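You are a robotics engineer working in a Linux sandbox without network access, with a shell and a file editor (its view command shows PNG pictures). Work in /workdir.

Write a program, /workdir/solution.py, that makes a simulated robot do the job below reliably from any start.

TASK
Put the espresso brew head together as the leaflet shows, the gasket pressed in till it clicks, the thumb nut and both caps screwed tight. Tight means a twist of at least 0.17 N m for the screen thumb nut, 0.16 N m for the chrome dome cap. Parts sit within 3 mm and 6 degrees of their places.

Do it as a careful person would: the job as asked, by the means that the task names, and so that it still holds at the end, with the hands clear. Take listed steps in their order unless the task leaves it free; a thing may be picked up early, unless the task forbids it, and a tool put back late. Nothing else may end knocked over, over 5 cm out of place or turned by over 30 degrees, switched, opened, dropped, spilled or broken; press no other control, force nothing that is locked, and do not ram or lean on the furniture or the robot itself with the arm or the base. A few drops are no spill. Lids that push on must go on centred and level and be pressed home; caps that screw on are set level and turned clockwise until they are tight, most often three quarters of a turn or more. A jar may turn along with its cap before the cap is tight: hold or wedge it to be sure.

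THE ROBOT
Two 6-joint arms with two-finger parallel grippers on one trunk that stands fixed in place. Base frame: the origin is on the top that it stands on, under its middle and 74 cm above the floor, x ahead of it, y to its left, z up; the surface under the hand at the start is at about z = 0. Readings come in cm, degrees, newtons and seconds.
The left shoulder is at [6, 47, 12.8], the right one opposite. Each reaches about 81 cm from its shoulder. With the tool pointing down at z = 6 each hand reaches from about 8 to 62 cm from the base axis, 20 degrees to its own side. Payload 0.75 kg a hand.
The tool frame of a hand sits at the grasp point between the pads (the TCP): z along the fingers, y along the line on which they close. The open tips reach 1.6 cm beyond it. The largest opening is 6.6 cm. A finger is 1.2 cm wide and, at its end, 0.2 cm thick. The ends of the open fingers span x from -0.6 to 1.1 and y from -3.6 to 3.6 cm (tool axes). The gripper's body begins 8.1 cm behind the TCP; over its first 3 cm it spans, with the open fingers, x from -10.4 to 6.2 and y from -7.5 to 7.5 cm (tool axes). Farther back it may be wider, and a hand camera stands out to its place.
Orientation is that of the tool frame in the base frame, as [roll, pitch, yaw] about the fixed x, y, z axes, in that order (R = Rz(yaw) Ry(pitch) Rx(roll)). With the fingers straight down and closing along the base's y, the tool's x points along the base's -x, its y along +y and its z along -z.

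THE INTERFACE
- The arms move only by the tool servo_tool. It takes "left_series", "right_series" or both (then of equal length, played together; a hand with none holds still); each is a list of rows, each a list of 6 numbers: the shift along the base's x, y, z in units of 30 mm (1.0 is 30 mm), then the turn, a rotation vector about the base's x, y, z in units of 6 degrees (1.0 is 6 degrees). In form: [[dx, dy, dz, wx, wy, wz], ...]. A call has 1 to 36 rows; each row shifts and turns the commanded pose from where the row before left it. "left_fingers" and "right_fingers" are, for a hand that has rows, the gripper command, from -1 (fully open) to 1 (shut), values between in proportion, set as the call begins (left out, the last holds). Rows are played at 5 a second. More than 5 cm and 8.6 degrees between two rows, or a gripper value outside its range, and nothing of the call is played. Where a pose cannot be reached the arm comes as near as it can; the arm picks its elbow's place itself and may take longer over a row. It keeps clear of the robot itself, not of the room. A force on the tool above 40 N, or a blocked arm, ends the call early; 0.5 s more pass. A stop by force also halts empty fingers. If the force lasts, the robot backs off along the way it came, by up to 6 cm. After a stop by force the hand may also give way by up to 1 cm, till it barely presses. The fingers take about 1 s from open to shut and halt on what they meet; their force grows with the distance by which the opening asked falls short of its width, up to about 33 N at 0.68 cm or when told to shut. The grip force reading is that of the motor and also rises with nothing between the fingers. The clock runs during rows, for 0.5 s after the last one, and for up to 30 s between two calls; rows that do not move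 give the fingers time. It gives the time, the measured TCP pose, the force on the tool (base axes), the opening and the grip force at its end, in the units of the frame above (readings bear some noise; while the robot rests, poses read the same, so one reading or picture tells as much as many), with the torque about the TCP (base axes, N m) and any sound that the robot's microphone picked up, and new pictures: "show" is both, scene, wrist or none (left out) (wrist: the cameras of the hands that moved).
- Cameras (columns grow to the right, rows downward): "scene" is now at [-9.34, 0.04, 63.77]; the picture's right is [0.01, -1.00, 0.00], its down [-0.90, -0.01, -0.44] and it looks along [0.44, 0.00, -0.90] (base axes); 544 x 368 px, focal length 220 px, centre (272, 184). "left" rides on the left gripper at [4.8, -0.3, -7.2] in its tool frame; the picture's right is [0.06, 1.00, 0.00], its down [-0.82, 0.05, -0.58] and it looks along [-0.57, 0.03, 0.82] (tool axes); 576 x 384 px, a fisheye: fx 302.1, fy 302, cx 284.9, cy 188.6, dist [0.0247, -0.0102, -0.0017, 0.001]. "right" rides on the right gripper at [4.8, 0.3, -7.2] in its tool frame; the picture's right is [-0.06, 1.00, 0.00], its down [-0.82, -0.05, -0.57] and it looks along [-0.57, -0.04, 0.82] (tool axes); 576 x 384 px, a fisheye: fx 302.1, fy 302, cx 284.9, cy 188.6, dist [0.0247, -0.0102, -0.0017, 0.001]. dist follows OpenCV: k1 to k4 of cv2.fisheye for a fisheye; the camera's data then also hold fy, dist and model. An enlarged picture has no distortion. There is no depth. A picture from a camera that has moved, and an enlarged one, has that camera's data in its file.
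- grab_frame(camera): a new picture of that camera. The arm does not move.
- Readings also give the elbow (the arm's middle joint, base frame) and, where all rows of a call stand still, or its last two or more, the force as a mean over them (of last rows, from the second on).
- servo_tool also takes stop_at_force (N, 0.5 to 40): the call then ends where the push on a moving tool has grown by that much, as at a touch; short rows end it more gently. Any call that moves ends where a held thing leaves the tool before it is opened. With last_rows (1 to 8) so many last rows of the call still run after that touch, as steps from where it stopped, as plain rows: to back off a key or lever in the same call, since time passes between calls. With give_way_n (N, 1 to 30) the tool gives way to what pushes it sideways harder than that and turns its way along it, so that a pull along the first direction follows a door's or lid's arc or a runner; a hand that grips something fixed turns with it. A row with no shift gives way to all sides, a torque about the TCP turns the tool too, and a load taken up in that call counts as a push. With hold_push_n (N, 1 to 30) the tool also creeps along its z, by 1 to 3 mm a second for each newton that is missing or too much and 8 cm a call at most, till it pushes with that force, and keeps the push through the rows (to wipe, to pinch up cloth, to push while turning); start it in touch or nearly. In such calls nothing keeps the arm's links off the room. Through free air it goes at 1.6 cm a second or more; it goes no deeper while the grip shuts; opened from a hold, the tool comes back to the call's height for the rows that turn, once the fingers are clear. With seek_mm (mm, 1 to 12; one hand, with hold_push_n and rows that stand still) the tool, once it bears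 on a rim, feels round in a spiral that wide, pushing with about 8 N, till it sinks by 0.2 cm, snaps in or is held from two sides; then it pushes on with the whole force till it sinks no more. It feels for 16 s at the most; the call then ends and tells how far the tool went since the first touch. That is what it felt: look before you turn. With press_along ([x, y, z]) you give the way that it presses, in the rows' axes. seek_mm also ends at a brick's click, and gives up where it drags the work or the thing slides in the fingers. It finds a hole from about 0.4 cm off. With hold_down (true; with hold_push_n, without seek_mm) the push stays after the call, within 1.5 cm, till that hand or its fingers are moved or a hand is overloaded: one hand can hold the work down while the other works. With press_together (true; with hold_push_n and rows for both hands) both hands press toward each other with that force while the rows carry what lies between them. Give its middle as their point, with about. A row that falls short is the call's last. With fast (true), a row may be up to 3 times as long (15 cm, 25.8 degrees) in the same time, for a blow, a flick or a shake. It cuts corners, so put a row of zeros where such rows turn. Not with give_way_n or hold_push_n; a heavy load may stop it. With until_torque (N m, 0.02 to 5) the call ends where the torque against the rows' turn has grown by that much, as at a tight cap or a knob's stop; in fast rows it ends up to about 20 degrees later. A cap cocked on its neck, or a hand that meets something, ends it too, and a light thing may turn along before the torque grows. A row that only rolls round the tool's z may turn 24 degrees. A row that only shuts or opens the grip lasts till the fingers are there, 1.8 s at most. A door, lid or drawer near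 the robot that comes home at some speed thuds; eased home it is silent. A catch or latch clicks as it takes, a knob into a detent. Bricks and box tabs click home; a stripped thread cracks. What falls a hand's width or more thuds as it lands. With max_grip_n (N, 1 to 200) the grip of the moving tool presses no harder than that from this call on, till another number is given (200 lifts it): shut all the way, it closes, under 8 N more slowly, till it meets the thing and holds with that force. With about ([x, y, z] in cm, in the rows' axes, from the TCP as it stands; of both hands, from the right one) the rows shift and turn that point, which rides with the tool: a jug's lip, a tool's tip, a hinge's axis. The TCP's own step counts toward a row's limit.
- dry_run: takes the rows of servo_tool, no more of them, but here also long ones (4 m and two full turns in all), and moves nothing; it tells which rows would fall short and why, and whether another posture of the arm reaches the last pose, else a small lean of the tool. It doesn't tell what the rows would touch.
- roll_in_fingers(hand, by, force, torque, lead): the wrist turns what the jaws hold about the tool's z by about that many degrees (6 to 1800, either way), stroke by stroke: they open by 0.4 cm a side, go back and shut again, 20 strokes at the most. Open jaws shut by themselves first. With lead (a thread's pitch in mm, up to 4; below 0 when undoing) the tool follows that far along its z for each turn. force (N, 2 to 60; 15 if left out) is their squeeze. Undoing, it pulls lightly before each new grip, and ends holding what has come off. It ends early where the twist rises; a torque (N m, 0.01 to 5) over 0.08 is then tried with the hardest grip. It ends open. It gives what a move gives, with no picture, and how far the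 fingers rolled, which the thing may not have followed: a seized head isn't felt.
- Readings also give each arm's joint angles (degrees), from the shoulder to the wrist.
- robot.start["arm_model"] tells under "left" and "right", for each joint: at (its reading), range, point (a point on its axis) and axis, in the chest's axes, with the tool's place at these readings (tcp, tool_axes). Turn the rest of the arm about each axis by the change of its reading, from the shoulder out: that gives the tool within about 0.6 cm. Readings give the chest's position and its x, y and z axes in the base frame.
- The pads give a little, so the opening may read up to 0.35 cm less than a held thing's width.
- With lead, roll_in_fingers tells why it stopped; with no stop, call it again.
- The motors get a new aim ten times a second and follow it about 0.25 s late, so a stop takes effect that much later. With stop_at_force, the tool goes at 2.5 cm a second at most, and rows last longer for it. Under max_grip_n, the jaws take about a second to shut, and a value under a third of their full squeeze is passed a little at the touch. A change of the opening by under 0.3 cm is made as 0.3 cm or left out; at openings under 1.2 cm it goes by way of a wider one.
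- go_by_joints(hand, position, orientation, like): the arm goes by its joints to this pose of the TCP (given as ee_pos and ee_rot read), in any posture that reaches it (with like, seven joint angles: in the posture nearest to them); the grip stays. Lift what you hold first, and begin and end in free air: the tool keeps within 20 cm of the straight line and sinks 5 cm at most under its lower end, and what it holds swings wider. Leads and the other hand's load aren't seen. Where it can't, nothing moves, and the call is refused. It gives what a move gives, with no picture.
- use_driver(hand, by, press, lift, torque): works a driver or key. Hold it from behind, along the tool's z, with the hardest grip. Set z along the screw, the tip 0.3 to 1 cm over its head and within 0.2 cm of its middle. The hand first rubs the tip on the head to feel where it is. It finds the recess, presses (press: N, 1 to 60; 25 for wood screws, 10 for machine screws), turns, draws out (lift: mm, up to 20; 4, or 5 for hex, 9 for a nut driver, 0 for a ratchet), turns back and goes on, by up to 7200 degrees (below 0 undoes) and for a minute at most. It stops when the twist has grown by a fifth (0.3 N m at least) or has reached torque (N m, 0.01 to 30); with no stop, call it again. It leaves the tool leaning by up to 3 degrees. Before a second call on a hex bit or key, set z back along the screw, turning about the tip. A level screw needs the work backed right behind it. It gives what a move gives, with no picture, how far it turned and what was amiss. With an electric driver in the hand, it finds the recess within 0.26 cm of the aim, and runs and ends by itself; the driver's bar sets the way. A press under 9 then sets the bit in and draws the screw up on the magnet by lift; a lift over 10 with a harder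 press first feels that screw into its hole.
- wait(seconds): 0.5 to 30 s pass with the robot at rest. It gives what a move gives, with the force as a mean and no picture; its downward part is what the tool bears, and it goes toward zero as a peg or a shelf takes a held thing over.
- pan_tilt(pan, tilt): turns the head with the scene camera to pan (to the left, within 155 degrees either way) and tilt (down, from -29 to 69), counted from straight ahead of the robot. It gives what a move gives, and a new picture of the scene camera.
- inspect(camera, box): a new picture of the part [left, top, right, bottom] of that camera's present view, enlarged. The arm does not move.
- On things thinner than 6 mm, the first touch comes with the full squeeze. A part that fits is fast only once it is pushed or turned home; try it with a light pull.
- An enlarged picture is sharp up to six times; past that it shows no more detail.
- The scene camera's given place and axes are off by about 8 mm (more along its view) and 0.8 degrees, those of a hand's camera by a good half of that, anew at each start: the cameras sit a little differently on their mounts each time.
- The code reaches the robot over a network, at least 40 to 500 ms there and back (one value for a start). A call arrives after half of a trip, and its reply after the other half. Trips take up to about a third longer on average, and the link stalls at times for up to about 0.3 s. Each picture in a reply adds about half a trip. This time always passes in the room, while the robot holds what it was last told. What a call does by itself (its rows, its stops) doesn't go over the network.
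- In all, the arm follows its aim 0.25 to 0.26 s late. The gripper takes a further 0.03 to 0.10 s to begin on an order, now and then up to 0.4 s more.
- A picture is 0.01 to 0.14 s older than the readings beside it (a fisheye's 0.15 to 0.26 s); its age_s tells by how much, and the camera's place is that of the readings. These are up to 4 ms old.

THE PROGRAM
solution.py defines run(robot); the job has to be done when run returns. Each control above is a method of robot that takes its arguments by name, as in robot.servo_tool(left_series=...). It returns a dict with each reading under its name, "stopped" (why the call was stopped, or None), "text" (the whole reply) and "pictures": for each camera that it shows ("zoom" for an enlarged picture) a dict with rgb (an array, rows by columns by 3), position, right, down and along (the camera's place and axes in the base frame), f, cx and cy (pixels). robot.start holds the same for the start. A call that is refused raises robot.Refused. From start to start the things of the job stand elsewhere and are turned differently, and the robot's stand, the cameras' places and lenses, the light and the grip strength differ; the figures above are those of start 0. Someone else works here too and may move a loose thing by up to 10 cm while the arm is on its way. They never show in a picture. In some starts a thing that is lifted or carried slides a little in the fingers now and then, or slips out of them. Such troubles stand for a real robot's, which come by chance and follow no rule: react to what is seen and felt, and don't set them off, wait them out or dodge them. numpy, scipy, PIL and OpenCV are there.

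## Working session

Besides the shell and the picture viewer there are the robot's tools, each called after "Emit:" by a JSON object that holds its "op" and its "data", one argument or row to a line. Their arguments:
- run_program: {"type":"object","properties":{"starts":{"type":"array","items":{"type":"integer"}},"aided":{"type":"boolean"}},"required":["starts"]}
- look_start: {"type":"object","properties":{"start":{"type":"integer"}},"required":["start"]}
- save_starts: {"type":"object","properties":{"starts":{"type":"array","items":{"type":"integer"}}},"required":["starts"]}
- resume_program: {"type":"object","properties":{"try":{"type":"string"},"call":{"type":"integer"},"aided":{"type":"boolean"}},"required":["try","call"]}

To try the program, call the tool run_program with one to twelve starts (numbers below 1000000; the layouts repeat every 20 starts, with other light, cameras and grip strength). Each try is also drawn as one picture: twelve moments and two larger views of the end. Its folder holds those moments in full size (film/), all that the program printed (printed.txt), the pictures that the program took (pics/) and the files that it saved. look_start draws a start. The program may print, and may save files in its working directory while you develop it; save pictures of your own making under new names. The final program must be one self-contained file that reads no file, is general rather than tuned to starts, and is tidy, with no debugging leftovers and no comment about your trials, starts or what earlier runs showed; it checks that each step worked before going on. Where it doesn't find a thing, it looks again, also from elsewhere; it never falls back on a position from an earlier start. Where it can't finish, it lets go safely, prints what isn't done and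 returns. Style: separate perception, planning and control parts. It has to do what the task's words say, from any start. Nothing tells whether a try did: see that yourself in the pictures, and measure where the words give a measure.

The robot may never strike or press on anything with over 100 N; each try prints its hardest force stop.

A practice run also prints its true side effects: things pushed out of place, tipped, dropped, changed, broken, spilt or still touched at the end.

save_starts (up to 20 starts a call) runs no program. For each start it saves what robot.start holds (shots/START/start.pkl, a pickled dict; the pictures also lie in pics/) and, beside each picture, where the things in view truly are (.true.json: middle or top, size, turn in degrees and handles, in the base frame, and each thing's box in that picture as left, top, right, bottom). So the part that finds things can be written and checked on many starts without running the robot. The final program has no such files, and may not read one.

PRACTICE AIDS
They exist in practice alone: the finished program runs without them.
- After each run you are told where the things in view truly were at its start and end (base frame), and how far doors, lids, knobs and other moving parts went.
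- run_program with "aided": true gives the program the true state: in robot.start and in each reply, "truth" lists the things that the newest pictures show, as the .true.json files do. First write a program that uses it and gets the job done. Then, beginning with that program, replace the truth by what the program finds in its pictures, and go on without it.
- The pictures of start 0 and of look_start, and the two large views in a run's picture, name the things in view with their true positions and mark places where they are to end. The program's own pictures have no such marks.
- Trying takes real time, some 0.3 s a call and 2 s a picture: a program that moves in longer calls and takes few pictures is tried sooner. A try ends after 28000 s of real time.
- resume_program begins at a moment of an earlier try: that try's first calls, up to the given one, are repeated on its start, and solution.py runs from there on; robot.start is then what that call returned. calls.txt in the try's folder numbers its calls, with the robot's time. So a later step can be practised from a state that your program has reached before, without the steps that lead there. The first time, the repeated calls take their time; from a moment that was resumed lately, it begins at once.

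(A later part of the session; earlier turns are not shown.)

```bash
cd /workdir && cat src/c_edges.py
```

```text
# ======================================================================================
# Perception: laying models over pictures
# ======================================================================================


class View:
    """An enlarged, undistorted picture. Its methods take points in the camera's own axes."""

    def __init__(self, picture):
        self.image = cv2.GaussianBlur(picture["rgb"].astype(np.float32), (0, 0), 0.7)
        self.focal = picture["f"]
        self.centre = np.array([picture["cx"], picture["cy"]]) - 0.5
        self.free = np.ones(self.image.shape[:2], np.uint8)     # 0 where the hand is in the way
        self.free[[0, -1]] = self.free[:, [0, -1]] = 0

    def pixels(self, points):
        return points[..., :2] / np.maximum(points[..., 2:], 0.05) * self.focal + self.centre

    def rays(self, pixels):
        flat = (np.asarray(pixels, float) - self.centre) / self.focal
        return np.concatenate([flat, np.ones_like(flat[..., :1])], axis=-1)

    def sample(self, pixels, layer=None):
        layer = self.image if layer is None else layer
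        grid = pixels.astype(np.float32).reshape(len(pixels), -1, 2)
        values = cv2.remap(layer, grid, None, cv2.INTER_LINEAR, borderMode=cv2.BORDER_REPLICATE)
        return values.reshape(pixels.shape[:-1] + layer.shape[2:])

    def shows(self, pixels):
        return self.sample(pixels, self.free) > 0

    def cover(self, corners, margin=0.0):
        """Marks the picture as blocked behind a convex solid, grown by a margin."""
        corners = (corners[:, None] + box_corners(*[(-margin, margin)] * 3)).reshape(-1, 3)
        hull = cv2.convexHull(np.clip(self.pixels(corners), -3e4, 3e4).astype(np.int32))
        cv2.fillConvexPoly(self.free, hull, 0)


# An outline is an N x 3 x 3 array: for each sample its point, the edge's direction there and
# the direction out of the material.

def straight_edge(start, end, outward, count):
    points = np.linspace(start, end, count)
    directions = unit(np.subtract(end, start)), np.asarray(outward, float)
    return np.stack([points, *(np.broadcast_to(d, points.shape) for d in directions)], axis=1)


def round_edge(radius, height):
    angles = np.linspace(0, 2 * np.pi, int(24 + 20 * radius), endpoint=False)
    outward = np.c_[np.cos(angles), np.sin(angles), 0 * angles]
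    return np.stack([radius * outward + UP * height, np.cross(UP, outward), outward], axis=1)


def shifted(outline, shift):
    return outline + np.outer([1, 0, 0], shift)


def behind_drums(points, eye, drums, margin=-0.03):
    """Which points an eye cannot see for the upright cylinders of a shape."""
    hidden = np.zeros(len(points), bool)
    ray = eye - points
    nearest = -(points[:, :2] * ray[:, :2]).sum(1) / np.maximum((ray[:, :2] ** 2).sum(1), 1e-9)
    for radius, bottom, top in drums:
        low, high = ((z - points[:, 2]) / np.maximum(ray[:, 2], 1e-6)
                     for z in (bottom - margin, top + margin))
        along = np.clip(nearest, np.maximum(low, 0), np.maximum(high, 0))
        passes = norm(points[:, :2] + along[:, None] * ray[:, :2], axis=1) < radius + margin
        hidden |= passes & (high > 0)
    return hidden


def round_outline(shape, eye, with_foot=True):
    """The rims and flanks of a round thing that an eye sees."""
    edges = [round_edge(*rim) for rim in shape.rims]
    if with_foot:
        edges.append(round_edge(*shape.drums[0][:2]))
    for radius, bottom, top in shape.drums:
        if norm(eye[:2]) > 1.3 * radius:
            spread = np.degrees(np.arccos(radius / norm(eye[:2])))
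            count = 2 + int(8 * (top - bottom) * norm(unit(eye)[:2]))
            for side in (towards(heading(eye) - spread), towards(heading(eye) + spread)):
                edges.append(straight_edge(radius * side + UP * (bottom + 0.1),
                                           radius * side + UP * (top - 0.1), side, count))
    outline = np.concatenate(edges) if edges else np.zeros((0, 3, 3))
    return outline[~behind_drums(outline[:, 0], eye, shape.drums)]


def board_outline(eye):
    """The board's silhouette against the table."""
    edges = []
    for axis, sign in ((0, -1), (0, 1), (1, -1), (1, 1)):
        outward, along = np.eye(3)[axis] * sign, np.eye(3)[1 - axis] * (BOARD[1 - axis] - 0.5)
        middle = outward * BOARD[axis] + UP * (0.08 if eye @ outward > BOARD[axis] else BOARD[2])
        edges.append(straight_edge(middle - along, middle + along, outward, 40))
    return np.concatenate(edges)


def body_outline(eye, fitted=()):
    """The circles of the bowl and the ports; fitted holds the (place, shape) of parts on them."""
    edges = []
    for x, shape in BODY:
        place = np.array([x, 0, 0])
        edges.append(shifted(round_outline(shape, eye - place, with_foot=False), place))
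    outline = np.concatenate(edges)
    for place, shape in fitted:
        outline = outline[~behind_drums(outline[:, 0] - place, eye - place, shape.drums, 0.05)]
    return outline


# A finger tapers toward its tip. Each of its faces: place at the tip, slope per cm back.
OPEN, TIP_Z = 6.6, 1.6
FINGER_FAR, FINGER_NEAR = (-0.21, -0.342), (0.78, 0.209)
FINGER_INNER, FINGER_OUTER = (0.0, 0.091), (0.197, 0.415)


def finger_point(x_face, y_face, back, half_gap):
    y = abs(half_gap) + y_face[0] + y_face[1] * back
    return np.array([x_face[0] + x_face[1] * back, np.copysign(y, half_gap), TIP_Z - back])


def finger_corners(half_gap, length=5.5):
    return np.array([finger_point(x_face, y_face, back, half_gap) for back in (0, length)
                     for x_face in (FINGER_FAR, FINGER_NEAR)
                     for y_face in (FINGER_INNER, FINGER_OUTER)])


def finger_outline(gap):
    """The silhouette of the open fingers' ends in their hand's camera, in tool axes."""
    edges = []
    for half in (-gap / 2, gap / 2):
        for faces, outward in (((FINGER_FAR, FINGER_INNER), (-1, -half / gap, 0)),
                               ((FINGER_NEAR, FINGER_OUTER), (1, half / gap, 0))):
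            edges.append(straight_edge(finger_point(*faces, 0.2, half),
                                       finger_point(*faces, 2.2, half), outward, 20))
        ends = [finger_point(face, FINGER_INNER, 0, half) for face in (FINGER_FAR, FINGER_NEAR)]
        edges.append(straight_edge(*np.linspace(*ends, 11)[[1, -2]], UP, 12))
    return np.concatenate(edges)


def woodiness(rgb):
    return np.clip((rgb[..., 0] - rgb[..., 1]) / (rgb[..., 0] + rgb[..., 1] + 20), -0.08, 0.1) * 300


def blackness(rgb):
    return -np.clip(rgb[..., 1], 25, 70)


def project(view, frame, outline):
    """The pixels of an outline's points and its outward normals in the picture."""
    pixels = view.pixels(carry(frame, outline[:, 0]))
    along, outward = (view.pixels(carry(frame, outline[:, 0] + 0.01 * outline[:, k])) - pixels
                      for k in (1, 2))
    normals = unit(np.c_[along[:, 1], -along[:, 0]])
    return pixels, normals * np.where((normals * outward).sum(1) < 0, -1, 1)[:, None]


def find_edges(view, pixels, normals, reach, trait=None):
    """How far along each normal the picture has an edge, and where one was found at all.

    With a trait, only a step from much of it to little of it counts; else any change of colour.
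    """
    pitch = max(0.5, reach / 25)
    steps = np.arange(-np.ceil(reach / pitch) - 3, np.ceil(reach / pitch) + 4) * pitch
    line = pixels[:, None] + steps[:, None] * normals[:, None]
    colours = view.sample(line)
    if trait is None:
        strength = norm(colours[:, 4:] - colours[:, :-4], axis=-1)
    else:
        strength = trait(colours[:, :-4]) - trait(colours[:, 4:])
    free = view.shows(line)
    strength *= free[:, 4:] & free[:, :-4]
    steps = steps[2:-2]
    weighted = strength * np.exp(-0.5 * (steps / reach) ** 2)
    summits = (strength[:, 1:-1] >= strength[:, 2:]) & (strength[:, 1:-1] >= strength[:, :-2])
    best = (weighted[:, 1:-1] * summits).argmax(1) + 1
    before, peak, after = (strength[np.arange(len(best)), best + k] for k in (-1, 0, 1))
    found = (peak > 12) & (peak >= before) & (peak >= after) & (before > 0) & (after > 0)
    nudge = 0.5 * (before - after) / np.minimum(before - 2 * peak + after, -1e-6)
    return steps[best] + pitch * np.clip(nudge, -0.5, 0.5), found


@dataclass
class Fit:
    frame: np.ndarray           # the model's pose in the camera's axes
    information: np.ndarray     # of a step (shift, turn) of the model in its own axes
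    matches: list               # per outline: the share of its visible points that met an edge
    counts: list                # per outline: how many of its points are in view


def fit_outlines(view, guess, outlines, reaches, spread, start=None):
    """Moves a model till its outlines lie on the picture's edges.

    outlines(eye, reach) lists (outline, trait); spread says how far the guess may be off in
    each of the model's six directions; reaches are the widths of the search, in pixels.
    """
    frame = guess if start is None else start
    prior = np.diag(1.0 / np.square(spread))
    for reach in reaches:
        points, normals, targets, sights = [], [], [], []
        for outline, trait in outlines(inv(frame)[:3, 3], reach):
            outline = outline[carry(frame, outline[:, 0])[:, 2] > 2.0]
            if len(outline) == 0:
                sights.append((0, 0))
                continue
            pixels, normal = project(view, frame, outline)
            offsets, found = find_edges(view, pixels, normal, reach, trait)
            found &= view.shows(pixels) | (reach > 10)
            sights.append((found.sum(), view.shows(pixels).sum()))
            points.append(outline[found, 0])
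            normals.append(normal[found])
            targets.append((pixels + offsets[:, None] * normal)[found])
        points, normals, targets = (np.concatenate(a + [np.zeros((0, n))])
                                    for a, n in ((points, 3), (normals, 2), (targets, 2)))
        noise = max(reach / 4, 0.6)
        for _ in range(4):
            seen = carry(frame, points)
            misses = ((view.pixels(seen) - targets) * normals).sum(1)
            slope = np.c_[normals, -(normals * seen[:, :2]).sum(1) / seen[:, 2]]
            slope = (slope * view.focal / seen[:, 2:]) @ frame[:3, :3]
            jacobian = np.c_[slope, np.radians(np.cross(points, slope))]
            weights = 0.2 / (noise ** 2 + misses ** 2)      # neighbours' errors go together
            information = (jacobian.T * weights) @ jacobian
            off = step_between(np.eye(4), inv(guess) @ frame)
            step = -np.linalg.solve(information + prior, jacobian.T @ (weights * misses) + prior @ off)
            frame = frame @ stepped(np.eye(4), step)
    close = np.split(np.abs(misses) < max(1.2, reach / 2), np.cumsum([n for n, _ in sights])[:-1])
    return Fit(frame, information, [c.sum() / max(n, 1) for c, (_, n) in zip(close, sights)],
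               [n for _, n in sights])


def slide_into_place(view, frame, outline, reach):
    """Slides a model across the line of sight, by up to reach cm, to where edges run along it.

    Gives its new pose and the mean strength of the edges there (0 to 1).
    """
    size = view.focal / frame[2, 3]
    blur = max(1.0, 0.03 * size)
    pixels, normals = project(view, frame, outline)
    corner = np.floor(pixels.min(0) - reach * size - 4 * blur)
    extent = np.minimum(np.ptp(pixels, axis=0) + 2 * reach * size + 8 * blur, 1200).astype(int)
    window = corner + np.stack(np.meshgrid(*map(np.arange, extent)), -1)
    smooth = cv2.GaussianBlur(view.sample(window), (0, 0), blur)
    across, down = (cv2.Sobel(smooth, cv2.CV_32F, 1 - k, k) * blur / 8 for k in (0, 1))
    grain = np.dstack([(across ** 2 - down ** 2).sum(-1), 2 * (across * down).sum(-1)])
    grain *= (view.shows(window) / (norm(grain, axis=-1) + 25))[..., None]
    doubled = np.c_[normals[:, 0] ** 2 - normals[:, 1] ** 2, 2 * normals[:, 0] * normals[:, 1]]
    steps = np.arange(-reach * size, reach * size, max(blur, reach * size / 30))
    shifts = np.stack(np.meshgrid(steps, steps), -1).reshape(-1, 2)
    scores = (view.sample(pixels - corner + shifts[:, None], grain) * doubled).sum(-1).mean(-1)
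    return pose((*shifts[scores.argmax()] / size, 0)) @ frame, scores.max()
```

```bash
cd /workdir && cat src/d_find.py src/e_arm.py
```

```text
# ======================================================================================
# Perception: finding the fingers, the body and the parts
# ======================================================================================


def find_tips(view, mount, gap):
    """The point between the open fingers' tips in the camera's axes, or None."""
    outline = finger_outline(gap)
    fit = fit_outlines(view, inv(mount), lambda eye, reach: [(outline, blackness if reach > 3 else None)],
                       (45, 25, 12, 6, 3, 2), [0.5] * 6)
    return carry(fit.frame, UP * TIP_Z) if fit.matches[0] > 0.8 else None


def seen_from_above(view, camera, height, xs, ys, layer):
    """A layer of the picture mapped on a level plane, and where the picture shows that plane."""
    points = carry(inv(camera), np.stack(np.broadcast_arrays(xs[None], ys[:, None], height), -1))
    pixels = view.pixels(points)
    return view.sample(pixels, layer), view.shows(pixels) & (points[..., 2] > 1)


def spot_board(view, camera):
    """The best match of a wooden rectangle on the teal table: its score and its pose."""
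    cell = 0.75
    xs, ys = np.arange(-15, 75, cell), np.arange(-55, 55, cell)
    red, green, blue = np.moveaxis(np.log(view.image + 10), -1, 0)
    wood = (red - green > 0.12) & (green - blue > 0.2) & (green > np.log(55))
    teal = red - green < -0.08
    layers, shown = seen_from_above(view, camera, BOARD[2], xs, ys,
                                    np.dstack([wood, teal]).astype(np.float32))
    wood, teal = np.moveaxis(layers * shown[..., None], -1, 0)
    grid = np.stack(np.meshgrid(*[np.arange(-24, 25) * cell] * 2), -1)
    best = (0.0, np.eye(4))
    for yaw in range(0, 180, 10):
        outside = (np.abs(grid @ turn(UP * yaw)[:2, :2]) - BOARD[:2]).max(-1)
        board, border = ((band / band.sum()).astype(np.float32) for band in
                         ((-4 < outside) & (outside < -0.5), (1 < outside) & (outside < 4)))
        score = (np.clip(cv2.filter2D(wood - teal, -1, board), 0, 1)
                 * np.clip(cv2.filter2D(teal - wood, -1, border), 0, 1))
        row, column = np.unravel_index(score.argmax(), score.shape)
        if score.max() > best[0]:
            best = (score.max(), pose((xs[column], ys[row], 0), turn(UP * yaw)))
    return best


def fit_body(view, guess, spread, reaches, fitted=(), hides=None):
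    """Fits the board's and the brew head's edges. hides(points) tells what the hand's load hides."""
    def outlines(eye, reach):
        found = [(board_outline(eye), woodiness if reach > 3 else None)]
        if reach <= 6:
            found.append((body_outline(eye, fitted), None))
        return found if hides is None else [(o[~hides(o[:, 0])], trait) for o, trait in found]

    return fit_outlines(view, guess, outlines, reaches, spread)


def refind_body(view, guess):
    """Fits the body from a guess that is a few cm off at most. Gives None if it does not fit."""
    spread = [2, 2, 2, 3, 3, 3]
    board = fit_body(view, guess, spread, (30, 15, 8)).frame
    slid, _ = slide_into_place(view, board, body_outline(inv(board)[:3, 3]), 1.5)
    fit = max((fit_body(view, start, spread, (6, 6, 4, 3, 2, 1.5, 1.5)) for start in (board, slid)),
              key=lambda each: sum(each.matches))
    return fit if fit.matches[0] > 0.6 and fit.matches[1] > 0.65 else None


def find_body(view, guess):
    """Fits the body from a rough guess that may be end for end."""
    board = fit_body(view, guess, [4, 4, 4, 6, 6, 10], (60, 40, 25, 15)).frame
    return refind_body(view, board) or refind_body(view, board @ pivot(UP, UP * 180))


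def fit_part(view, guess, shape, reach, spread, with_foot=True):
    """Fits a round part that is up to reach cm from the guess, across the line of sight."""
    def outlines(eye, _):
        return [(round_outline(shape, eye, with_foot), None)]

    start, _ = slide_into_place(view, guess, outlines(inv(guess)[:3, 3], 0)[0][0], reach)
    size = view.focal / guess[2, 3]
    reaches = [max(1.5, size * cm) for cm in (0.12, 0.08, 0.05, 0.035, 0.035)]
    return fit_outlines(view, guess, outlines, reaches, spread, start)


def tints(view):
    """Each pixel's colour (red and blue against green) less the table's there; and bare table."""
    logs = np.log(cv2.GaussianBlur(view.image, (0, 0), 0.8) + 12)
    tint = logs[..., [0, 2]] - logs[..., [1]]
    teal = (tint[..., 0] < -0.1) & (np.abs(tint[..., 1] + 0.07) < 0.2) & (view.image[..., 1] > 35)

    def spread(layer):
        small = cv2.resize(layer.astype(np.float32), (48, 48), interpolation=cv2.INTER_AREA)
        return cv2.resize(cv2.GaussianBlur(small, (0, 0), 2.5), teal.shape[::-1])

    usual = np.median(tint[teal], axis=0) if teal.any() else np.array([-0.25, -0.07])
    table = (spread(tint * teal[..., None]) + 1e-3 * usual) / (spread(teal) + 1e-3)[..., None]
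    return tint - table, (norm(tint - table, axis=-1) < 0.11) & (table[..., 0] < -0.1)


def colour_of(tint):
    """Names the colour of a set of pixels."""
    red, blue = np.median(tint[norm(tint, axis=1) >= np.median(norm(tint, axis=1))], axis=0)
    if blue > 0.2 and red < 0.15:
        return "blue"
    if red > 0.85 and blue > -0.2:
        return "red"
    return "brass" if blue < -0.13 else "steel"


def silhouette(view, frame, drums):
    """The convex outline in the picture of a round thing's cylinders."""
    points = np.concatenate([round_edge(radius, z)[::3, 0] for radius, *ends in drums for z in ends])
    return cv2.convexHull(view.pixels(carry(frame, points)).astype(np.float32))


def overlap(a, b):
    return cv2.intersectConvexConvex(a, b)[0]


@dataclass
class Spot:
    """Something that may be a part of this kind, standing at this place on the table."""
    kind: Kind
    place: np.ndarray
    score: float
    sharpness: float    # pixels per cm


def spot_parts(view, camera, tint, bare):
    """What stands apart on the table: for each blob, its likeness to each kind of its colour."""
    mask = cv2.morphologyEx((~bare).astype(np.uint8), cv2.MORPH_OPEN, np.ones((3, 3)))
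    blobs = cv2.findContours(mask * view.free, cv2.RETR_CCOMP, cv2.CHAIN_APPROX_NONE)
    spots = []
    for contour, links in zip(blobs[0], blobs[1][0] if blobs[0] else ()):
        hull = cv2.convexHull(contour).astype(np.float32)
        area = cv2.contourArea(hull)
        if links[3] >= 0 or area < 25:
            continue
        ray = camera[:3, :3] @ unit(view.rays(contour[:, 0].mean(0)))
        if ray[2] > -0.5:
            continue
        inside = cv2.fillConvexPoly(np.zeros_like(mask), hull.astype(np.int32), 1) & mask
        colour = colour_of(tint[inside > 0])
        for kind in (kind for kind in KINDS if kind.colour == colour):
            radius, _, top = kind.shape.drums[-1]
            frame = inv(camera) @ pose((camera[:3, 3] + ray * (0.8 * top - camera[2, 3]) / ray[2]) * [1, 1, 0])
            if not 0.25 < area / (np.pi * (radius * view.focal / frame[2, 3]) ** 2) < 9:
                continue
            if view.shows(silhouette(view, frame, [(radius, top)])[:, 0]).mean() > 0.8:
                spots.append(liken(view, camera, frame, kind, hull))
    return spots


def liken(view, camera, frame, kind, blob):
    """Lays a kind's outline on a blob: its top must be filled, and nothing stand out beyond it."""
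    frame, edges = slide_into_place(view, frame, round_outline(kind.shape, inv(frame)[:3, 3]), 0.8)
    radius, _, top = kind.shape.drums[-1]
    face, whole = silhouette(view, frame, [(radius, top)]), silhouette(view, frame, kind.shape.drums)
    score = overlap(face, blob) / cv2.contourArea(face) * overlap(whole, blob) / cv2.contourArea(blob)
    centre = carry(camera @ frame, UP * top)
    ray = centre - camera[:3, 3]
    return Spot(kind, (centre + ray * (top - centre[2]) / ray[2]) * [1, 1, 0],
                score * max(edges, 0), view.focal / frame[2, 3])


class Table:
    """What the looks so far have shown of the table: where it is bare, and where parts stand."""

    XS, YS = np.arange(-25.0, 85.0), np.arange(-75.0, 76.0)

    def __init__(self):
        self.bare = np.zeros((len(self.YS), len(self.XS)), bool)
        self.spots = []

    def add_look(self, view, camera):
        tint, bare = tints(view)
        layer = bare.astype(np.float32)
        seen, shown = seen_from_above(view, camera, 0.0, self.XS, self.YS, layer)
        self.bare |= shown & (seen > 0.9)
        self.spots = [spot for spot in self.spots if not self._gone(spot, view, camera, layer)]
        self.spots += spot_parts(view, camera, tint, bare)

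    @staticmethod
    def _gone(spot, view, camera, bare):
        around = np.concatenate([round_edge(r, spot.kind.shape.height)[:, 0] for r in (0.4, 1.0, 2.4)])
        points = carry(inv(camera), spot.place + around)
        pixels = view.pixels(points)
        sharp = view.focal / max(points[:, 2].max(), 1.0) > 0.7 * spot.sharpness
        return sharp and view.shows(pixels).all() and view.sample(pixels, bare).mean() > 0.99

    def forget(self, place, radius=2.5):
        self.spots = [spot for spot in self.spots if norm((spot.place - place)[:2]) > radius]

    def clusters(self):
        """The spots, grouped by place, each group with its sharpest first."""
        groups = []
        for spot in sorted(self.spots, key=lambda spot: -spot.sharpness * spot.score):
            near = [group for group in groups if norm(group[0].place - spot.place) < 2.5]
            if near:
                near[0].append(spot)
            else:
                groups.append([spot])
        return groups

    def assign(self, kinds):
        """The likeliest place for each of these parts, or None where there is none."""
        groups = self.clusters()
        support = np.zeros((len(kinds), len(groups) + len(kinds)))
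        for row, kind in enumerate(kinds):
            for column, group in enumerate(groups):
                support[row, column] = sum(spot.score ** 3 * spot.sharpness
                                           for spot in group if spot.kind == kind)
        _, columns = linear_sum_assignment(np.sqrt(support), maximize=True)
        return [next(spot.place for spot in groups[column] if spot.kind == kind)
                if support[row, column] > 0.3 else None
                for row, (kind, column) in enumerate(zip(kinds, columns))]


# ======================================================================================
# The arm model: reach, and the difference between the readings and where the hand truly is
# ======================================================================================

SHOULDERS = {"left": np.array([6.0, 47.0, 12.8]), "right": np.array([6.0, -47.0, 12.8])}
UPPER_ARM, FOREARM, HAND = 30.58, 30.0, 20.0


def skeleton(side, tool):
    """A point on each of the six joint axes, and the axes, for a pose of the tool."""
    shoulder, wrist = SHOULDERS[side], tool[:3, 3] - HAND * tool[:3, 2]
    span = norm(wrist - shoulder)
    across = unit(np.cross(UP, wrist - shoulder))
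    cosine = (UPPER_ARM ** 2 + span ** 2 - FOREARM ** 2) / (2 * UPPER_ARM * span)
    rise = np.degrees(np.arccos(np.clip(cosine, -1, 1)))
    elbow = shoulder + UPPER_ARM * turn(-rise * across) @ unit(wrist - shoulder)
    forearm = unit(wrist - elbow)
    axes = [UP, across, across, forearm, unit(np.cross(forearm, tool[:3, 2])), tool[:3, 2]]
    return np.array([shoulder, shoulder, elbow, wrist, wrist, wrist]), np.array(axes)


class ArmModel:
    """Offsets of the six joints, their sag under the arm's weight, and the camera's mount."""

    SPREAD = np.r_[[4.0] * 6, [0.8] * 4, [0.5] * 3]     # offsets, sags, the mount's turn

    def __init__(self, side, mount):
        self.side = side
        self.given_mount = mount
        self.tips_seen = inv(mount)[:3] @ [0, 0, TIP_Z, 1]
        self.errors = np.zeros(len(self.SPREAD))

    def mount(self, errors=None):
        """The camera in the tool's axes: turned as calibrated, placed as it sees the tips."""
        errors = self.errors if errors is None else errors
        rotation = turn(errors[10:]) @ self.given_mount[:3, :3]
        return pose(UP * TIP_Z - rotation @ self.tips_seen, rotation)

    def true_pose(self, reading, errors=None):
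        errors = self.errors if errors is None else errors
        points, axes = skeleton(self.side, reading)
        masses = np.array([points[3], points[3], reading[:3, 3], reading[:3, 3]])
        levers = (np.cross(masses - points[1:5], -UP) * axes[1:5]).sum(1) / [50, 30, 20, 20]
        angles = errors[:6] + np.r_[0, errors[6:10] * levers, 0]
        result = reading
        for point, axis, angle in zip(points[::-1], axes[::-1], angles[::-1]):
            result = pivot(point, axis * angle) @ result
        return result

    def reading_for(self, true):
        reading = true
        for _ in range(6):
            reading = stepped(reading, step_between(self.true_pose(reading), true))
        return reading

    def camera(self, reading, errors=None):
        return self.true_pose(reading, errors) @ self.mount(errors)


@dataclass
class Sighting:
    """The body as one hand's camera saw it."""
    model: ArmModel
    reading: np.ndarray
    fit: Fit


def calibrate(models, sightings, body):
    """Fits the arms' errors to all sightings of the body. Gives the body's pose."""
    count = len(ArmModel.SPREAD)
    floor = np.diag(np.square([0.04, 0.04, 0.04, 0.1, 0.1, 0.1]))
    weights = [np.linalg.cholesky(inv(inv(s.fit.information + 1e-3 * np.eye(6)) + floor)).T
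               for s in sightings]

    def unpack(values):
        errors = dict(zip(models, values[3:].reshape(-1, count)))
        return pose((*values[:2], 0), turn(UP * values[2])), errors

    def misses(values):
        frame, errors = unpack(values)
        result = [errors[model] / ArmModel.SPREAD for model in models]
        for sighting, weight in zip(sightings, weights):
            camera = sighting.model.camera(sighting.reading, errors[sighting.model])
            off = weight @ step_between(np.eye(4), inv(sighting.fit.frame) @ inv(camera) @ frame)
            result.append(off / (1 + off @ off / 30) ** 0.25)
        return np.concatenate(result)

    first = np.r_[body[:2, 3], heading(body[:3, 0]), np.ravel([model.errors for model in models])]
    body, errors = unpack(least_squares(misses, first, max_nfev=12, ftol=1e-3).x)
    for model in models:
        model.errors = errors[model]
    return body
```

```bash
cd /workdir && cat src/f_plan.py src/g_control.py
```

```text
# ======================================================================================
# Planning: what an arm reaches, what is in its way, and how to take and carry a part
# ======================================================================================

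FULL_SPAN = 59.8        # shoulder to wrist, a little short of a straight arm
TRAVEL_HEIGHT = 17.0    # of the tool, with a held part well above the brew head


def stance_of(side, tool):
    """A pose about the shoulder: radius, bearing, height, twist, lean outward and sideways."""
    out = tool[:3, 3] - SHOULDERS[side]
    lean = turn_onto(-UP, tool[:3, 2])
    twist = wrap(heading(turn(-lean) @ tool[:3, 1]) - 90 - heading(out))
    lean = turn(-UP * heading(out)) @ lean
    return np.array([norm(out[:2]), heading(out), tool[2, 3], twist, -lean[1], lean[0]])


def pose_of(side, stance):
    radius, bearing, height, twist, lean_out, lean_aside = stance
    position = SHOULDERS[side] * [1, 1, 0] + radius * towards(bearing) + height * UP
    return pose(position, turn(UP * bearing) @ turn([lean_aside, -lean_out, 0]) @ fingers_down(twist))


def overreach(model, tool):
    """By how much a pose is beyond the arm's stretch or its wrist's range; 0 or less is fine."""
    reading = model.reading_for(tool)
    points, axes = skeleton(model.side, reading)
    pitch = angle_between(axes[3], axes[5])
    return max(norm(points[3] - points[0]) - FULL_SPAN, (pitch - 121) / 3, (18 - pitch) / 3,
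               (angle_between(axes[4], reading[:3, 1]) - 160) / 3,
               10 - norm((points[3] - points[0])[:2]))


def leaned_into_reach(model, tool):
    """The pose with the least added outward lean that the arm can take."""
    stance = stance_of(model.side, tool)
    for _ in range(25):
        if overreach(model, pose_of(model.side, stance)) <= 0:
            break
        stance[4] += 2
    return pose_of(model.side, stance)


def solid(xs, ys, zs, spacing=3.0):
    """Points all through a box."""
    return box_corners(*(np.linspace(*ends, int(np.ptp(ends) / spacing) + 2) for ends in (xs, ys, zs)))


HAND_POINTS = np.concatenate([solid((-10.4, 0), (-3, 3), (-8.1, -11)),
                              solid((-3, 3), (-7.5, 7.5), (-8.1, -14)),
                              solid((3, 6.4), (-2, 2), (-6.2, -12)),
                              solid((-3, 3), (-3, 3), (-14, -23))])


def finger_points(gap):
    return np.concatenate([finger_corners(half, length)
                           for half in (-gap / 2, gap / 2) for length in (2, 4, 6)])


def outside_box(points, low, high):
    beyond = np.maximum(np.subtract(low, points), points - np.asarray(high))
    return norm(np.maximum(beyond, 0), axis=-1) + np.minimum(beyond.max(-1), 0)


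def outside_post(points, centre, radius, height):
    radial = norm(points[:, :2] - centre[:2], axis=1)
    return outside_box(np.c_[radial, points[:, 2]], (-99, -99), (radius, height))


class Room:
    """The things that a hand has to keep clear of."""

    def __init__(self, table, body=None, parts=()):
        self.body, self.parts = body, parts
        # Whatever large hides the far side of the table counts as the leaflet.
        cells = np.stack(np.meshgrid(Table.XS, Table.YS, [0]), -1)[:, :, 0]
        hidden = ~table.bare & (cells[..., 0] > 38)
        if body is not None:
            hidden &= outside_box(carry(inv(body), cells), -BOARD, BOARD) > 2
        hidden = cv2.morphologyEx(hidden.astype(np.uint8), cv2.MORPH_OPEN, np.ones((7, 7)))
        self.to_leaflet = (cv2.distanceTransform(1 - hidden, cv2.DIST_L2, 5)
                           - cv2.distanceTransform(hidden, cv2.DIST_L2, 5))

    def clearance(self, points):
        """The least distance from these points to anything that stands on the table."""
        x, y, z = points.T
        column = np.clip(x - 0.25 * z - Table.XS[0], 0, len(Table.XS) - 1).astype(int)
        row = np.clip(y - Table.YS[0], 0, len(Table.YS) - 1).astype(int)
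        gaps = [np.maximum(self.to_leaflet[row, column] - 1, z - 28),
                outside_post(points, np.zeros(2), 5.5, 9), np.hypot(x + 0.12 * z, y) - 3]
        for shoulder in SHOULDERS.values():
            gaps += [outside_post(points, shoulder, 11, 2), outside_post(points, shoulder, 7.5, 18)]
        if self.body is not None:
            local = carry(inv(self.body), points)
            gaps += [outside_box(local, -BOARD, BOARD), outside_box(local, (-9.1, -3.6, 0), (11.5, 3.6, 9))]
        gaps += [outside_post(points, place, shape.radius, shape.height) for place, shape in self.parts]
        return np.min(gaps)


def route(model, room, start, end):
    """Poses that lead from one pose to another round the shoulder, drawn in as far as needed."""
    first, last = stance_of(model.side, start), stance_of(model.side, end)
    points = np.concatenate([HAND_POINTS, finger_points(6.6), [UP * 5]])
    options = []
    for limit in (99, 46, 38, 30):
        inner = [np.r_[min(stance[0], limit), stance[1:]] for stance in (first, last)]
        corners = [first, *inner, last]
        poses = [start]
        for a, b in zip(corners, corners[1:]):
            count = int(np.ceil(np.max(np.abs(b - a) / [3, 3.5, 3, 7, 5, 5])))
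            poses += [pose_of(model.side, stance) for stance in np.linspace(a, b, count + 1)[1:]]
        clearance = room.clearance(np.concatenate([carry(tool, points) for tool in poses]))
        options.append((min(clearance, 3.0) + 0.01 * limit, poses))
    poses = max(options, key=lambda option: option[0])[1]
    return [leaned_into_reach(model, tool) for tool in poses[1:-1]] + [end]


def viewpoint(model, eye, target, roll=0.0):
    """The tool pose that has the camera at eye, with the target just ahead of the fingers."""
    sight = target - eye
    rotation = fingers_down(heading(sight), angle_between(sight, -UP) - 14) @ turn(UP * roll)
    return pose(eye - rotation @ model.mount()[:3, 3], rotation)


PAD = np.array([0.25, 0.0, TIP_Z])      # the middle of the fingertips, in tool axes


def gripping(kind, place, yaw, lean=0.0):
    """The tool pose that grips a part which stands at this place."""
    rotation = fingers_down(yaw, lean)
    return pose(place + UP * (kind.shape.height - kind.depth) - rotation @ (PAD - [0, kind.aside, 0]), rotation)


def opening_for(kind):
    return min(OPEN, kind.width + 1.6)


def plan_grip(model, room, kind, place, leans):
    """The cheapest way for an arm to grip a part, as (cost, yaw, lean); None if it has none."""
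    bearing = heading(place - SHOULDERS[model.side])
    options = []
    for lean in leans:
        for twist in range(-150, 151, 15):
            tool = gripping(kind, place, bearing + twist, lean)
            above = [tool, raised(tool, kind.depth + 2)]
            if max(overreach(model, each) for each in above) > 0:
                continue
            fingers = room.clearance(carry(tool, finger_points(opening_for(kind))))
            hand = room.clearance(np.concatenate([carry(each, HAND_POINTS) for each in above]))
            if min(fingers, hand) > 0:
                cost = abs(twist) / 90 + lean / 5 + 3 * max(0, 1.5 - fingers) + max(0, 3 - hand)
                options.append((cost, bearing + twist, lean))
    return min(options, default=None)


# ======================================================================================
# Control: one arm with its gripper and camera
# ======================================================================================


WIDE_BOX = [90, 0, 480, 190]


class Link:
    """The robot and its latest readings."""

    def __init__(self, robot):
        self.robot = robot
        self.readings = robot.start

    def call(self, name, **arguments):
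        reply = getattr(self.robot, name)(**arguments)
        if "left_ee_pos" in reply:
            self.readings = reply
        return reply


def camera_pose(picture):
    axes = np.array([picture["right"], picture["down"], picture["along"]]).T
    return pose(picture["position"], Rotation.from_matrix(axes).as_matrix())


class Hand:
    """Takes and gives true poses; the arm model turns them into and from the robot's readings."""

    def __init__(self, link, side):
        self.link, self.side = link, side
        self.command = self.reading
        picture = link.readings["pictures"][side]
        self.lens = picture["f"], np.array([picture["cx"], picture["cy"]])
        self.model = ArmModel(side, inv(self.reading) @ camera_pose(picture))

    def read(self, name):
        return self.link.readings[f"{self.side}_{name}"]

    @property
    def reading(self):
        rotation = Rotation.from_euler("xyz", self.read("ee_rot"), degrees=True).as_matrix()
        return pose(self.read("ee_pos"), rotation)

    @property
    def tool(self):
        return self.model.true_pose(self.reading)

    @property
    def camera(self):
        return self.model.camera(self.reading)

    @property
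    def gap(self):
        return self.read("finger_gap")

    def play(self, commands, pace=3.5, rest=1, **options):
        """Leads the commanded pose through these poses. Gives the last reply."""
        rows = []
        for command in commands:
            step = step_between(self.command, command)
            count = int(max(norm(step[:3]) / pace, norm(step[3:]) / 8)) + 1
            rows += [list(step / count / [3, 3, 3, 6, 6, 6])] * count
            self.command = command
        rows += [[0.0] * 6] * rest
        for first in range(0, len(rows), 36):
            reply = self.link.call("servo_tool", **{f"{self.side}_series": rows[first:first + 36]}, **options)
            if reply["stopped"] or any("out of reach" in key for key in reply):
                self.command = self.reading
                break
        return reply

    def follow(self, poses, **options):
        return self.play([self.model.reading_for(tool) for tool in poses], **options)

    def miss(self, goal):
        """The step that is still to go to a true pose."""
        return step_between(self.tool, goal)

    def nudge(self, step, **options):
        return self.play([stepped(self.command, step)], **options)

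    def settle(self, goal, across=0.05, along=0.15, tries=6):
        """Corrects the command till the tool is at the goal, within these distances."""
        for _ in range(tries):
            miss = self.miss(goal)
            if norm(miss[:2]) < across and abs(miss[2]) < along and norm(miss[3:]) < 1.5:
                return True
            self.nudge(miss * [0.9, 0.9, 0.9, 0.4, 0.4, 0.4], pace=1.0)
        return False

    def set_gap(self, gap, force=200):
        order = float(np.clip(1 - 2 * gap / OPEN, -1, 1))
        return self.play([], rest=3, max_grip_n=force, **{f"{self.side}_fingers": order})

    def look(self, point=None, radius=None, masked=True):
        """A wide picture, or an enlarged one of this radius round a point."""
        box = WIDE_BOX
        if point is not None:
            seen = carry(inv(self.camera), point)
            focal, centre = self.lens
            middle = centre + focal * unit(seen[:2]) * np.radians(angle_between(seen, UP))
            half = np.clip(focal * np.arctan(radius / norm(seen)), 45, 190)
            middle = np.clip(middle, 10, [566, 374])
            box = [int(value) for value in np.clip([middle - half, middle + half], 0, [576, 384]).ravel()]
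        view = View(self.link.call("inspect", camera=self.side, box=box)["pictures"]["zoom"])
        return self.without_fingers(view) if masked else view

    def without_fingers(self, view):
        for half in (-self.gap / 2, self.gap / 2):
            view.cover(carry(inv(self.model.mount()), finger_corners(half)), margin=0.06)
        return view
```

```bash
cd /workdir && cat src/h_job.py; echo ------; cat exp.py; echo -----; cat devrun.py; echo ------; cat build.py; echo -----; cat solution.py; echo ----; cat sheet.py; echo ---; cat lab.py
```

```text
# ======================================================================================
# The job
# ======================================================================================

SURVEY = (((30, 38, 34), -90), ((20, 20, 33), -150), ((32, 17, 31), -90), ((40, 24, 32), -30))
BODY_VIEWS = ((5, 0, 33, 0), (14, 12, 30, 35), (14, -12, 34, -35), (21, 0, 38, 0))
VERBOSE = False
PARK = (26, 46, 28)


class Trouble(Exception):
    """A step did not work out."""


def for_side(side, position, yaw=0.0):
    """A fingers-down pose that is given for the left hand."""
    sign = np.sign(SHOULDERS[side][1])
    return pose(np.multiply(position, [1, sign, 1]), fingers_down(yaw * sign))


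class Workshop:
    def __init__(self, robot):
        self.link = Link(robot)
        self.hands = [Hand(self.link, side) for side in SHOULDERS]
        self.table = Table()
        self.body = None
        self.sightings = []
        self.loose = [DIFFUSER, SCREEN, GASKET, NUT, PIN, SPRING, FILTER, CAP, CAP]
        self.fitted = []

    def room(self, apart_from=None):
        parts = [(group[0].place, group[0].kind.shape) for group in self.table.clusters()
                 if apart_from is None or norm((group[0].place - apart_from)[:2]) > 2.5]
        return Room(self.table, self.body, parts)

    def travel(self, hand, goal):
        """Goes up to the travelling height, round to above the goal, and down to it."""
        here = hand.model.true_pose(hand.command)
        up, over = (leaned_into_reach(hand.model, raised(tool, max(0, TRAVEL_HEIGHT - tool[2, 3])))
                    for tool in (here, goal))
        hand.follow([up] + route(hand.model, self.room(), up, over) + [goal], rest=2)

    def park(self, hand):
        self.travel(hand, for_side(hand.side, PARK))

    def survey(self):
        for hand in self.hands:
            x, y, _ = hand.tool[:3, 3]
            hand.follow([pose((min(x, 33), y, 31), fingers_down(0))], rest=0)
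            self.park(hand)
        looks = []
        for hand in self.hands:
            own = []
            for position, yaw in SURVEY:
                self.travel(hand, for_side(hand.side, position, yaw))
                own.append((hand.look(masked=False), hand.reading))
            tips = [find_tips(view, hand.model.given_mount, hand.gap) for view, _ in own]
            tips = [point for point in tips if point is not None]
            if not tips:
                raise Trouble("the fingers could not be seen")
            hand.model.tips_seen = np.median(tips, axis=0)
            own = [(hand.without_fingers(view), reading) for view, reading in own]
            self.study_body(hand, own)
            looks += [(hand.model, *look) for look in own]
            self.park(hand)
        for model, view, reading in looks:
            self.table.add_look(view, model.camera(reading))

    def study_body(self, hand, looks):
        model = hand.model
        rough = self.body
        if rough is None:
            _, rough = max((spot_board(view, model.camera(reading)) for view, reading in looks),
                           key=lambda found: found[0])
        middle = carry(rough, UP * 2.5)
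        back = unit((SHOULDERS[hand.side] - middle) * [1, 1, 0])
        missed = []
        for behind, aside, height, roll in BODY_VIEWS:
            for extra in range(0, 30, 2):
                eye = middle * [1, 1, 0] + (behind + extra) * back + aside * np.cross(UP, back) + height * UP
                eye[0] = max(eye[0], 16)
                goal = viewpoint(model, eye, middle, roll)
                if overreach(model, goal) < -1:
                    break
            self.travel(hand, goal)
            view = hand.look(middle, 19 if not self.seen_by(hand) else 16)
            if not self.sight_body(hand, view, hand.reading):
                missed.append((view, hand.reading))
            if self.body is not None:
                middle = carry(self.body, UP * 2.5)
        if not self.seen_by(hand):
            raise Trouble("the brew head could not be found")
        for view, reading in missed + looks:
            self.sight_body(hand, view, reading)

    def seen_by(self, hand):
        return sum(sighting.model is hand.model for sighting in self.sightings)

    def sight_body(self, hand, view, reading):
        camera = hand.model.camera(reading)
        fit = None
        if self.seen_by(hand):
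            guess = inv(camera) @ self.body
            if guess[2, 3] < 5 or not view.shows(view.pixels(carry(guess, box_corners((-8, 8), (0,), (6,))))).all():
                return False
            fit = refind_body(view, guess)
        if fit is None:
            score, rough = spot_board(view, camera)
            fit = find_body(view, inv(camera) @ rough) if score > 0.15 else None
        if fit is None:
            return False
        self.sightings.append(Sighting(hand.model, reading, fit))
        self.body = calibrate([each.model for each in self.hands], self.sightings,
                              camera @ fit.frame if self.body is None else self.body)
        return True

    def see_part(self, hand, kind, place, reach):
        """Where a part near this place stands, from a close look; None if it is not there."""
        view = hand.look(place + UP * kind.shape.height / 2, kind.shape.radius + kind.shape.height / 4 + reach + 0.4)
        camera = hand.camera
        fit = fit_part(view, inv(camera) @ pose(place), kind.shape, reach, [1, 1, 0.2, 0.4, 0.4, 0.01])
        if VERBOSE: print("   see", kind.name, np.round(fit.matches, 2), (camera @ fit.frame)[:3, 3] - place)
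        return (camera @ fit.frame)[:3, 3] if fit.matches[0] > 0.3 else None

    def see_held(self, hand, kind, held, spread, reach=0.6):
        """The pose in the tool's axes of a part that was last known at held."""
        middle = carry(hand.tool @ held, UP * kind.shape.height / 2)
        view = hand.look(middle, kind.shape.radius + kind.shape.height / 3 + reach + 0.2)
        mount = hand.model.mount()
        fit = fit_part(view, inv(mount) @ held, kind.shape, reach, spread)
        now = mount @ fit.frame
        print("   held", kind.name, np.round(fit.matches, 2), "top", carry(now, UP * kind.shape.height), "axis", np.degrees(now[:2, 2]))
        return now

    def take(self, hand, kind, place, yaw, lean):
        height = kind.depth + 2
        self.travel(hand, raised(gripping(kind, place, yaw, lean), height))
        hand.set_gap(opening_for(kind))
        place = self.see_part(hand, kind, place, 1.2)
        if place is None:
            return None
        grip = gripping(kind, place, yaw, lean)
        hand.settle(raised(grip, kind.depth + 0.5), 0.15, 0.3)
        place = self.see_part(hand, kind, place, 0.4)
        if place is None:
            return None
        grip = gripping(kind, place, yaw, lean)
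        hand.settle(grip, 0.1, 0.1)
        place = self.see_part(hand, kind, place, 0.4)
        if VERBOSE: print("   miss", hand.miss(gripping(kind, place, yaw, lean)))
        hand.set_gap(0, kind.force)
        held = inv(hand.tool) @ pose(place, turn(UP * yaw))
        print("   gap", hand.gap, hand.read("gripper_force"), "expected top", carry(held, UP * kind.shape.height))
        held = self.see_held(hand, kind, held, [0.3, 0.3, 0.15, 3, 3, 0.01])
        hand.nudge(np.r_[UP * 6, 0, 0, 0], pace=2, rest=2)
        return self.see_held(hand, kind, held, [0.3, 0.3, 0.15, 3, 3, 0.01])

    def see_body(self, hand, kind=None, held=None):
        """The body's pose as this hand's camera sees it from where it is now."""
        view, camera = hand.look(), hand.camera
        if kind is not None:
            frame = inv(hand.model.mount()) @ held
            view.cover(carry(frame, np.concatenate([round_edge(kind.shape.radius, z)[::4, 0] for z in (0, kind.shape.height)])), 0.1)
        fit = fit_body(view, inv(camera) @ self.body, [0.4, 0.4, 0.4, 0.7, 0.7, 0.7], (20, 12, 6, 6, 4, 3, 2, 1.5), self.fitted)
        print("   body", np.round(fit.matches, 2), fit.counts, step_between(np.eye(4), inv(self.body) @ camera @ fit.frame), "sd", np.sqrt(np.diag(inv(fit.information))))
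        return camera @ fit.frame

    def look_around(self, hand, place, kind):
        self.table.forget(place)
        bearing = heading(place - SHOULDERS[hand.side])
        for twist in (0, 90, -90):
            goal = pose(place * [1, 1, 0] - 5 * towards(bearing + twist) + UP * 23, fingers_down(bearing + twist))
            self.travel(hand, leaned_into_reach(hand.model, goal))
            hand.set_gap(OPEN)
            self.table.add_look(hand.look(), hand.camera)
            if self.table.assign(self.loose)[self.loose.index(kind)] is not None:
                return
------
from sol import *
from devrun import *
def tr(r,name):
    for l in r.log[::-1]:
        for t in l['reply'].get('truth',[]):
            if name in t['name']: return {k:t[k] for k in('centre','yaw','tilt','foot_top_z')}
def fetch(w,h,kind,lean=0):
    P=w.table.assign(w.loose); i=w.loose.index(kind); p=P[i]
    c,yaw,lean=plan_grip(h.model,w.room(p),kind,p,[lean])
    held=w.take(h,kind,p,yaw,lean)
    if held is None: w.look_around(h,p,kind); return fetch(w,h,kind,lean)
    w.table.forget(p); w.loose.pop(i); return held
def goal(h,body,x,z,held,twist=0,off=(0,0)):
    t=carry(body,[x,0,z])+[*off,0]; yaw=heading(t-SHOULDERS[h.side])+twist
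    return pose(t,turn(turn_onto(UP,body[:3,2]))@turn(UP*yaw))@inv(held)
def hover(w,h,kind,held,x,z,twist=0):
    w.travel(h,goal(h,w.body,x,z+2.5,held,twist))
    held=w.see_held(h,kind,held,[0.3,0.3,0.15,3,3,.01]); b=w.see_body(h,kind,held)
    h.settle(goal(h,b,x,z+0.6,held,twist)); return held,b
def part(h,b,held): return carry(inv(b)@h.tool@held,[0,0,0])
def down(h,b,held,x,zend,step=0.4,fmax=6,twist=0,n=14,show=True):
    f0=h.read('contact_force')[2]
    for k in range(n):
        m=h.miss(goal(h,b,x,0,held,twist))
        h.nudge(np.r_[0.6*m[:2],-step,0,0,0],rest=3); F=np.array(h.read('mean force'))
        if show: print('   part',part(h,b,held),'lag %.2f'%(h.command-h.reading)[2,3],'F',F,h.gap,odd(h))
        if F[2]-f0>fmax or part(h,b,held)[2]<zend: break
def release(w,h,kind,extra=0.7,up=5):
    h.play([stepped(h.reading,np.r_[0,0,-0.3,0,0,0])@np.eye(4)*[[0,0,0,0],[0,0,0,0],[0,0,0,1],[0,0,0,0]]+h.command*[[1,1,1,1],[1,1,1,1],[1,1,1,0],[1,1,1,1]]])
    h.set_gap(min(OPEN,kind.width+extra)); h.nudge(np.r_[UP*up,0,0,0],pace=1.5,rest=2); h.look()

USUAL=('time_s','left_ee','right_ee','left_contact','right_contact','left_mean','right_mean','left_torque','right_torque','left_finger_gap','right_finger_gap','left_gripper','right_gripper','left_joint angles','right_joint angles','left_elbow','right_elbow','chest','left joints allow','right joints allow','head pan','truth')
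def odd(h): return [x for x in h.link.readings['text'].split('\n') if not x.startswith(USUAL)]
-----
"""dev helpers used from solution.py during practice"""
import pickle,time,sys,traceback,numpy as np
np.set_printoptions(precision=2,suppress=True,linewidth=200)
class Logged:
    def __init__(s,robot): s._r=robot; s.start=robot.start; s.Refused=robot.Refused; s.log=[]; s.state=robot.start; s.tag=''; s.truth={}
    def __getattr__(s,name):
        f=getattr(s._r,name)
        def call(**k):
            r=f(**k)
            if 'left_ee_pos' in r: s.state=r
            s.log.append(dict(name=name,tag=s.tag,args=k,reply=r,state={a:b for a,b in s.state.items() if a!='pictures'}))
            return r
        return call
    def save(s): pickle.dump(s.log,open('log.pkl','wb'))
def checkpoint(shop,name):
    r=shop.link.robot; shop.link.robot=None
    pickle.dump(shop,open(f'ck_{name}.pkl','wb')); shop.link.robot=r
    print('CHECKPOINT',name,'after call',getattr(r,'base',0)+len(r.log) if 0 else len(r.log))
def restore(robot,path):
    shop=pickle.load(open(path,'rb')); shop.link.robot=robot
    if 'left_ee_pos' in robot.start: shop.link.readings=robot.start
    return shop
def brief(h,tag=''):
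    l=h.link.readings; s=h.side
    print('  %-10s t%.0f'%(tag,l['time_s']),'tool',h.tool[:3,3],'lag',(h.command-h.reading)[:3,3],'F',np.array(l.get(s+'_mean force',l[s+'_contact_force'])),'T',np.array(l[s+'_torque']),'gap',l[s+'_finger_gap'],l[s+'_gripper_force'],l['stopped'] or '',*[f'{k}: {v}' for k,v in l.items() if 'sound' in k or 'heard' in k])
------
import glob,sys
def build(out='/workdir/sol.py',extra=''):
    s=''.join(open(f).read() for f in sorted(glob.glob('/workdir/src/[a-z]_*.py')))
    open(out,'w').write(s+extra)
if __name__=='__main__': build()
-----
import sys; sys.path.insert(0,'/workdir')
from exp import *
def run(robot):
    r=Logged(robot)
    try:
        w=restore(r,'/workdir/runs/013_start11/ck_screen.pkl'); h=w.hands[0]
        w.loose=[[k for k in KINDS if k.name==x.name][0] for x in w.loose]
        for s in w.table.spots: s.kind=[k for k in KINDS if k.name==s.kind.name][0]
        held=fetch(w,h,GASKET); held,b=hover(w,h,GASKET,held,BOWL_X,7.2)
        down(h,b,held,BOWL_X,6.35,0.3,4); h.look(carry(b,[BOWL_X,0,6.5]),4.5); release(w,h,GASKET); print(tr(r,'gasket')); w.b=b; checkpoint(w,'gasket')
        h.look(carry(b,[BOWL_X,0,6.5]),4.5)
        tip=pose(PAD,np.diag([-1.,1,-1]))
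        h.set_gap(4.9); h.settle(goal(h,b,BOWL_X,8.3,tip)); h.look(carry(b,[BOWL_X,0,6.5]),4.5)
        down(h,b,tip,BOWL_X,6.2,0.4,30); h.look(carry(b,[BOWL_X,0,6.5]),4.5); print(tr(r,'gasket'))
        h.follow([goal(h,b,BOWL_X,11,tip)]); h.look(carry(b,[BOWL_X,0,6.5]),4.5); print(tr(r,'gasket'));checkpoint(w,'pressed')
    finally: r.save()
----
import sys,pickle,cv2,numpy as np
def sheet(ims,cols,size,out,labels=None):
    rows=(len(ims)+cols-1)//cols
    M=np.zeros((rows*size,cols*size,3),np.uint8)
    for k,im in enumerate(ims):
        s=size/max(im.shape[:2]); im=cv2.resize(np.ascontiguousarray(im),None,fx=s,fy=s,interpolation=cv2.INTER_AREA if s<1 else cv2.INTER_CUBIC)[:size,:size]
        im=np.ascontiguousarray(im)
        if labels: cv2.putText(im,str(labels[k]),(2,11),cv2.FONT_HERSHEY_SIMPLEX,0.38,(255,255,0),1)
        M[k//cols*size:k//cols*size+im.shape[0],k%cols*size:k%cols*size+im.shape[1]]=im
    cv2.imwrite(out,M[...,::-1])
if __name__=='__main__':
    tag,cols,size=sys.argv[1],int(sys.argv[2]),int(sys.argv[3])
    ims=[];lab=[]
    for run in sys.argv[4:]:
        for i,l in enumerate(pickle.load(open(f'runs/{run}/log.pkl','rb'))):
            if l['name']=='inspect' and all(t in l['tag'] for t in tag.split(',')):
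                ims.append(l['reply']['pictures']['zoom']['rgb']); lab.append(run[-2:]+' %d '%i+l['tag'])
    print(len(ims)); sheet(ims,cols,size,'tmp/a.png',lab)
---
import pickle,json,sys,time
import build; build.build()
import sol
from sol import *
from sheet import sheet
np.set_printoptions(precision=2,suppress=True,linewidth=200)
def rpy(r): return Rotation.from_euler('xyz',r,degrees=True).as_matrix()
def load(run): return pickle.load(open(f'/workdir/runs/{run}/log.pkl','rb'))
def truth(start): return json.load(open(f'/workdir/shots/{start%20}/pics/000_scene.true.json'))['things']
def body_truth(start):
    t=truth(start)[0]; return pose(t['centre'][:2]+[0],turn(UP*t['yaw']))
def tool_of(st,h): return pose(st[h+'_ee_pos'],rpy(st[h+'_ee_rot']))
def cam_of(pic):
    u,_,v=np.linalg.svd(np.array([pic['right'],pic['down'],pic['along']]).T); return pose(pic['position'],u@v)
def draw(view,frame,outline,im=None,col=(0,255,0),s=1):
    if im is None: im=cv2.resize(np.clip(view.image,0,255).astype(np.uint8),None,fx=s,fy=s,interpolation=cv2.INTER_CUBIC)
    for u in view.pixels(carry(frame,outline[:,0])):
        if np.abs(u).max()<2000: cv2.circle(im,tuple(int(x) for x in ((u+0.5)*s-0.5)*16),16,col,-1,cv2.LINE_AA,4)
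    return im
```

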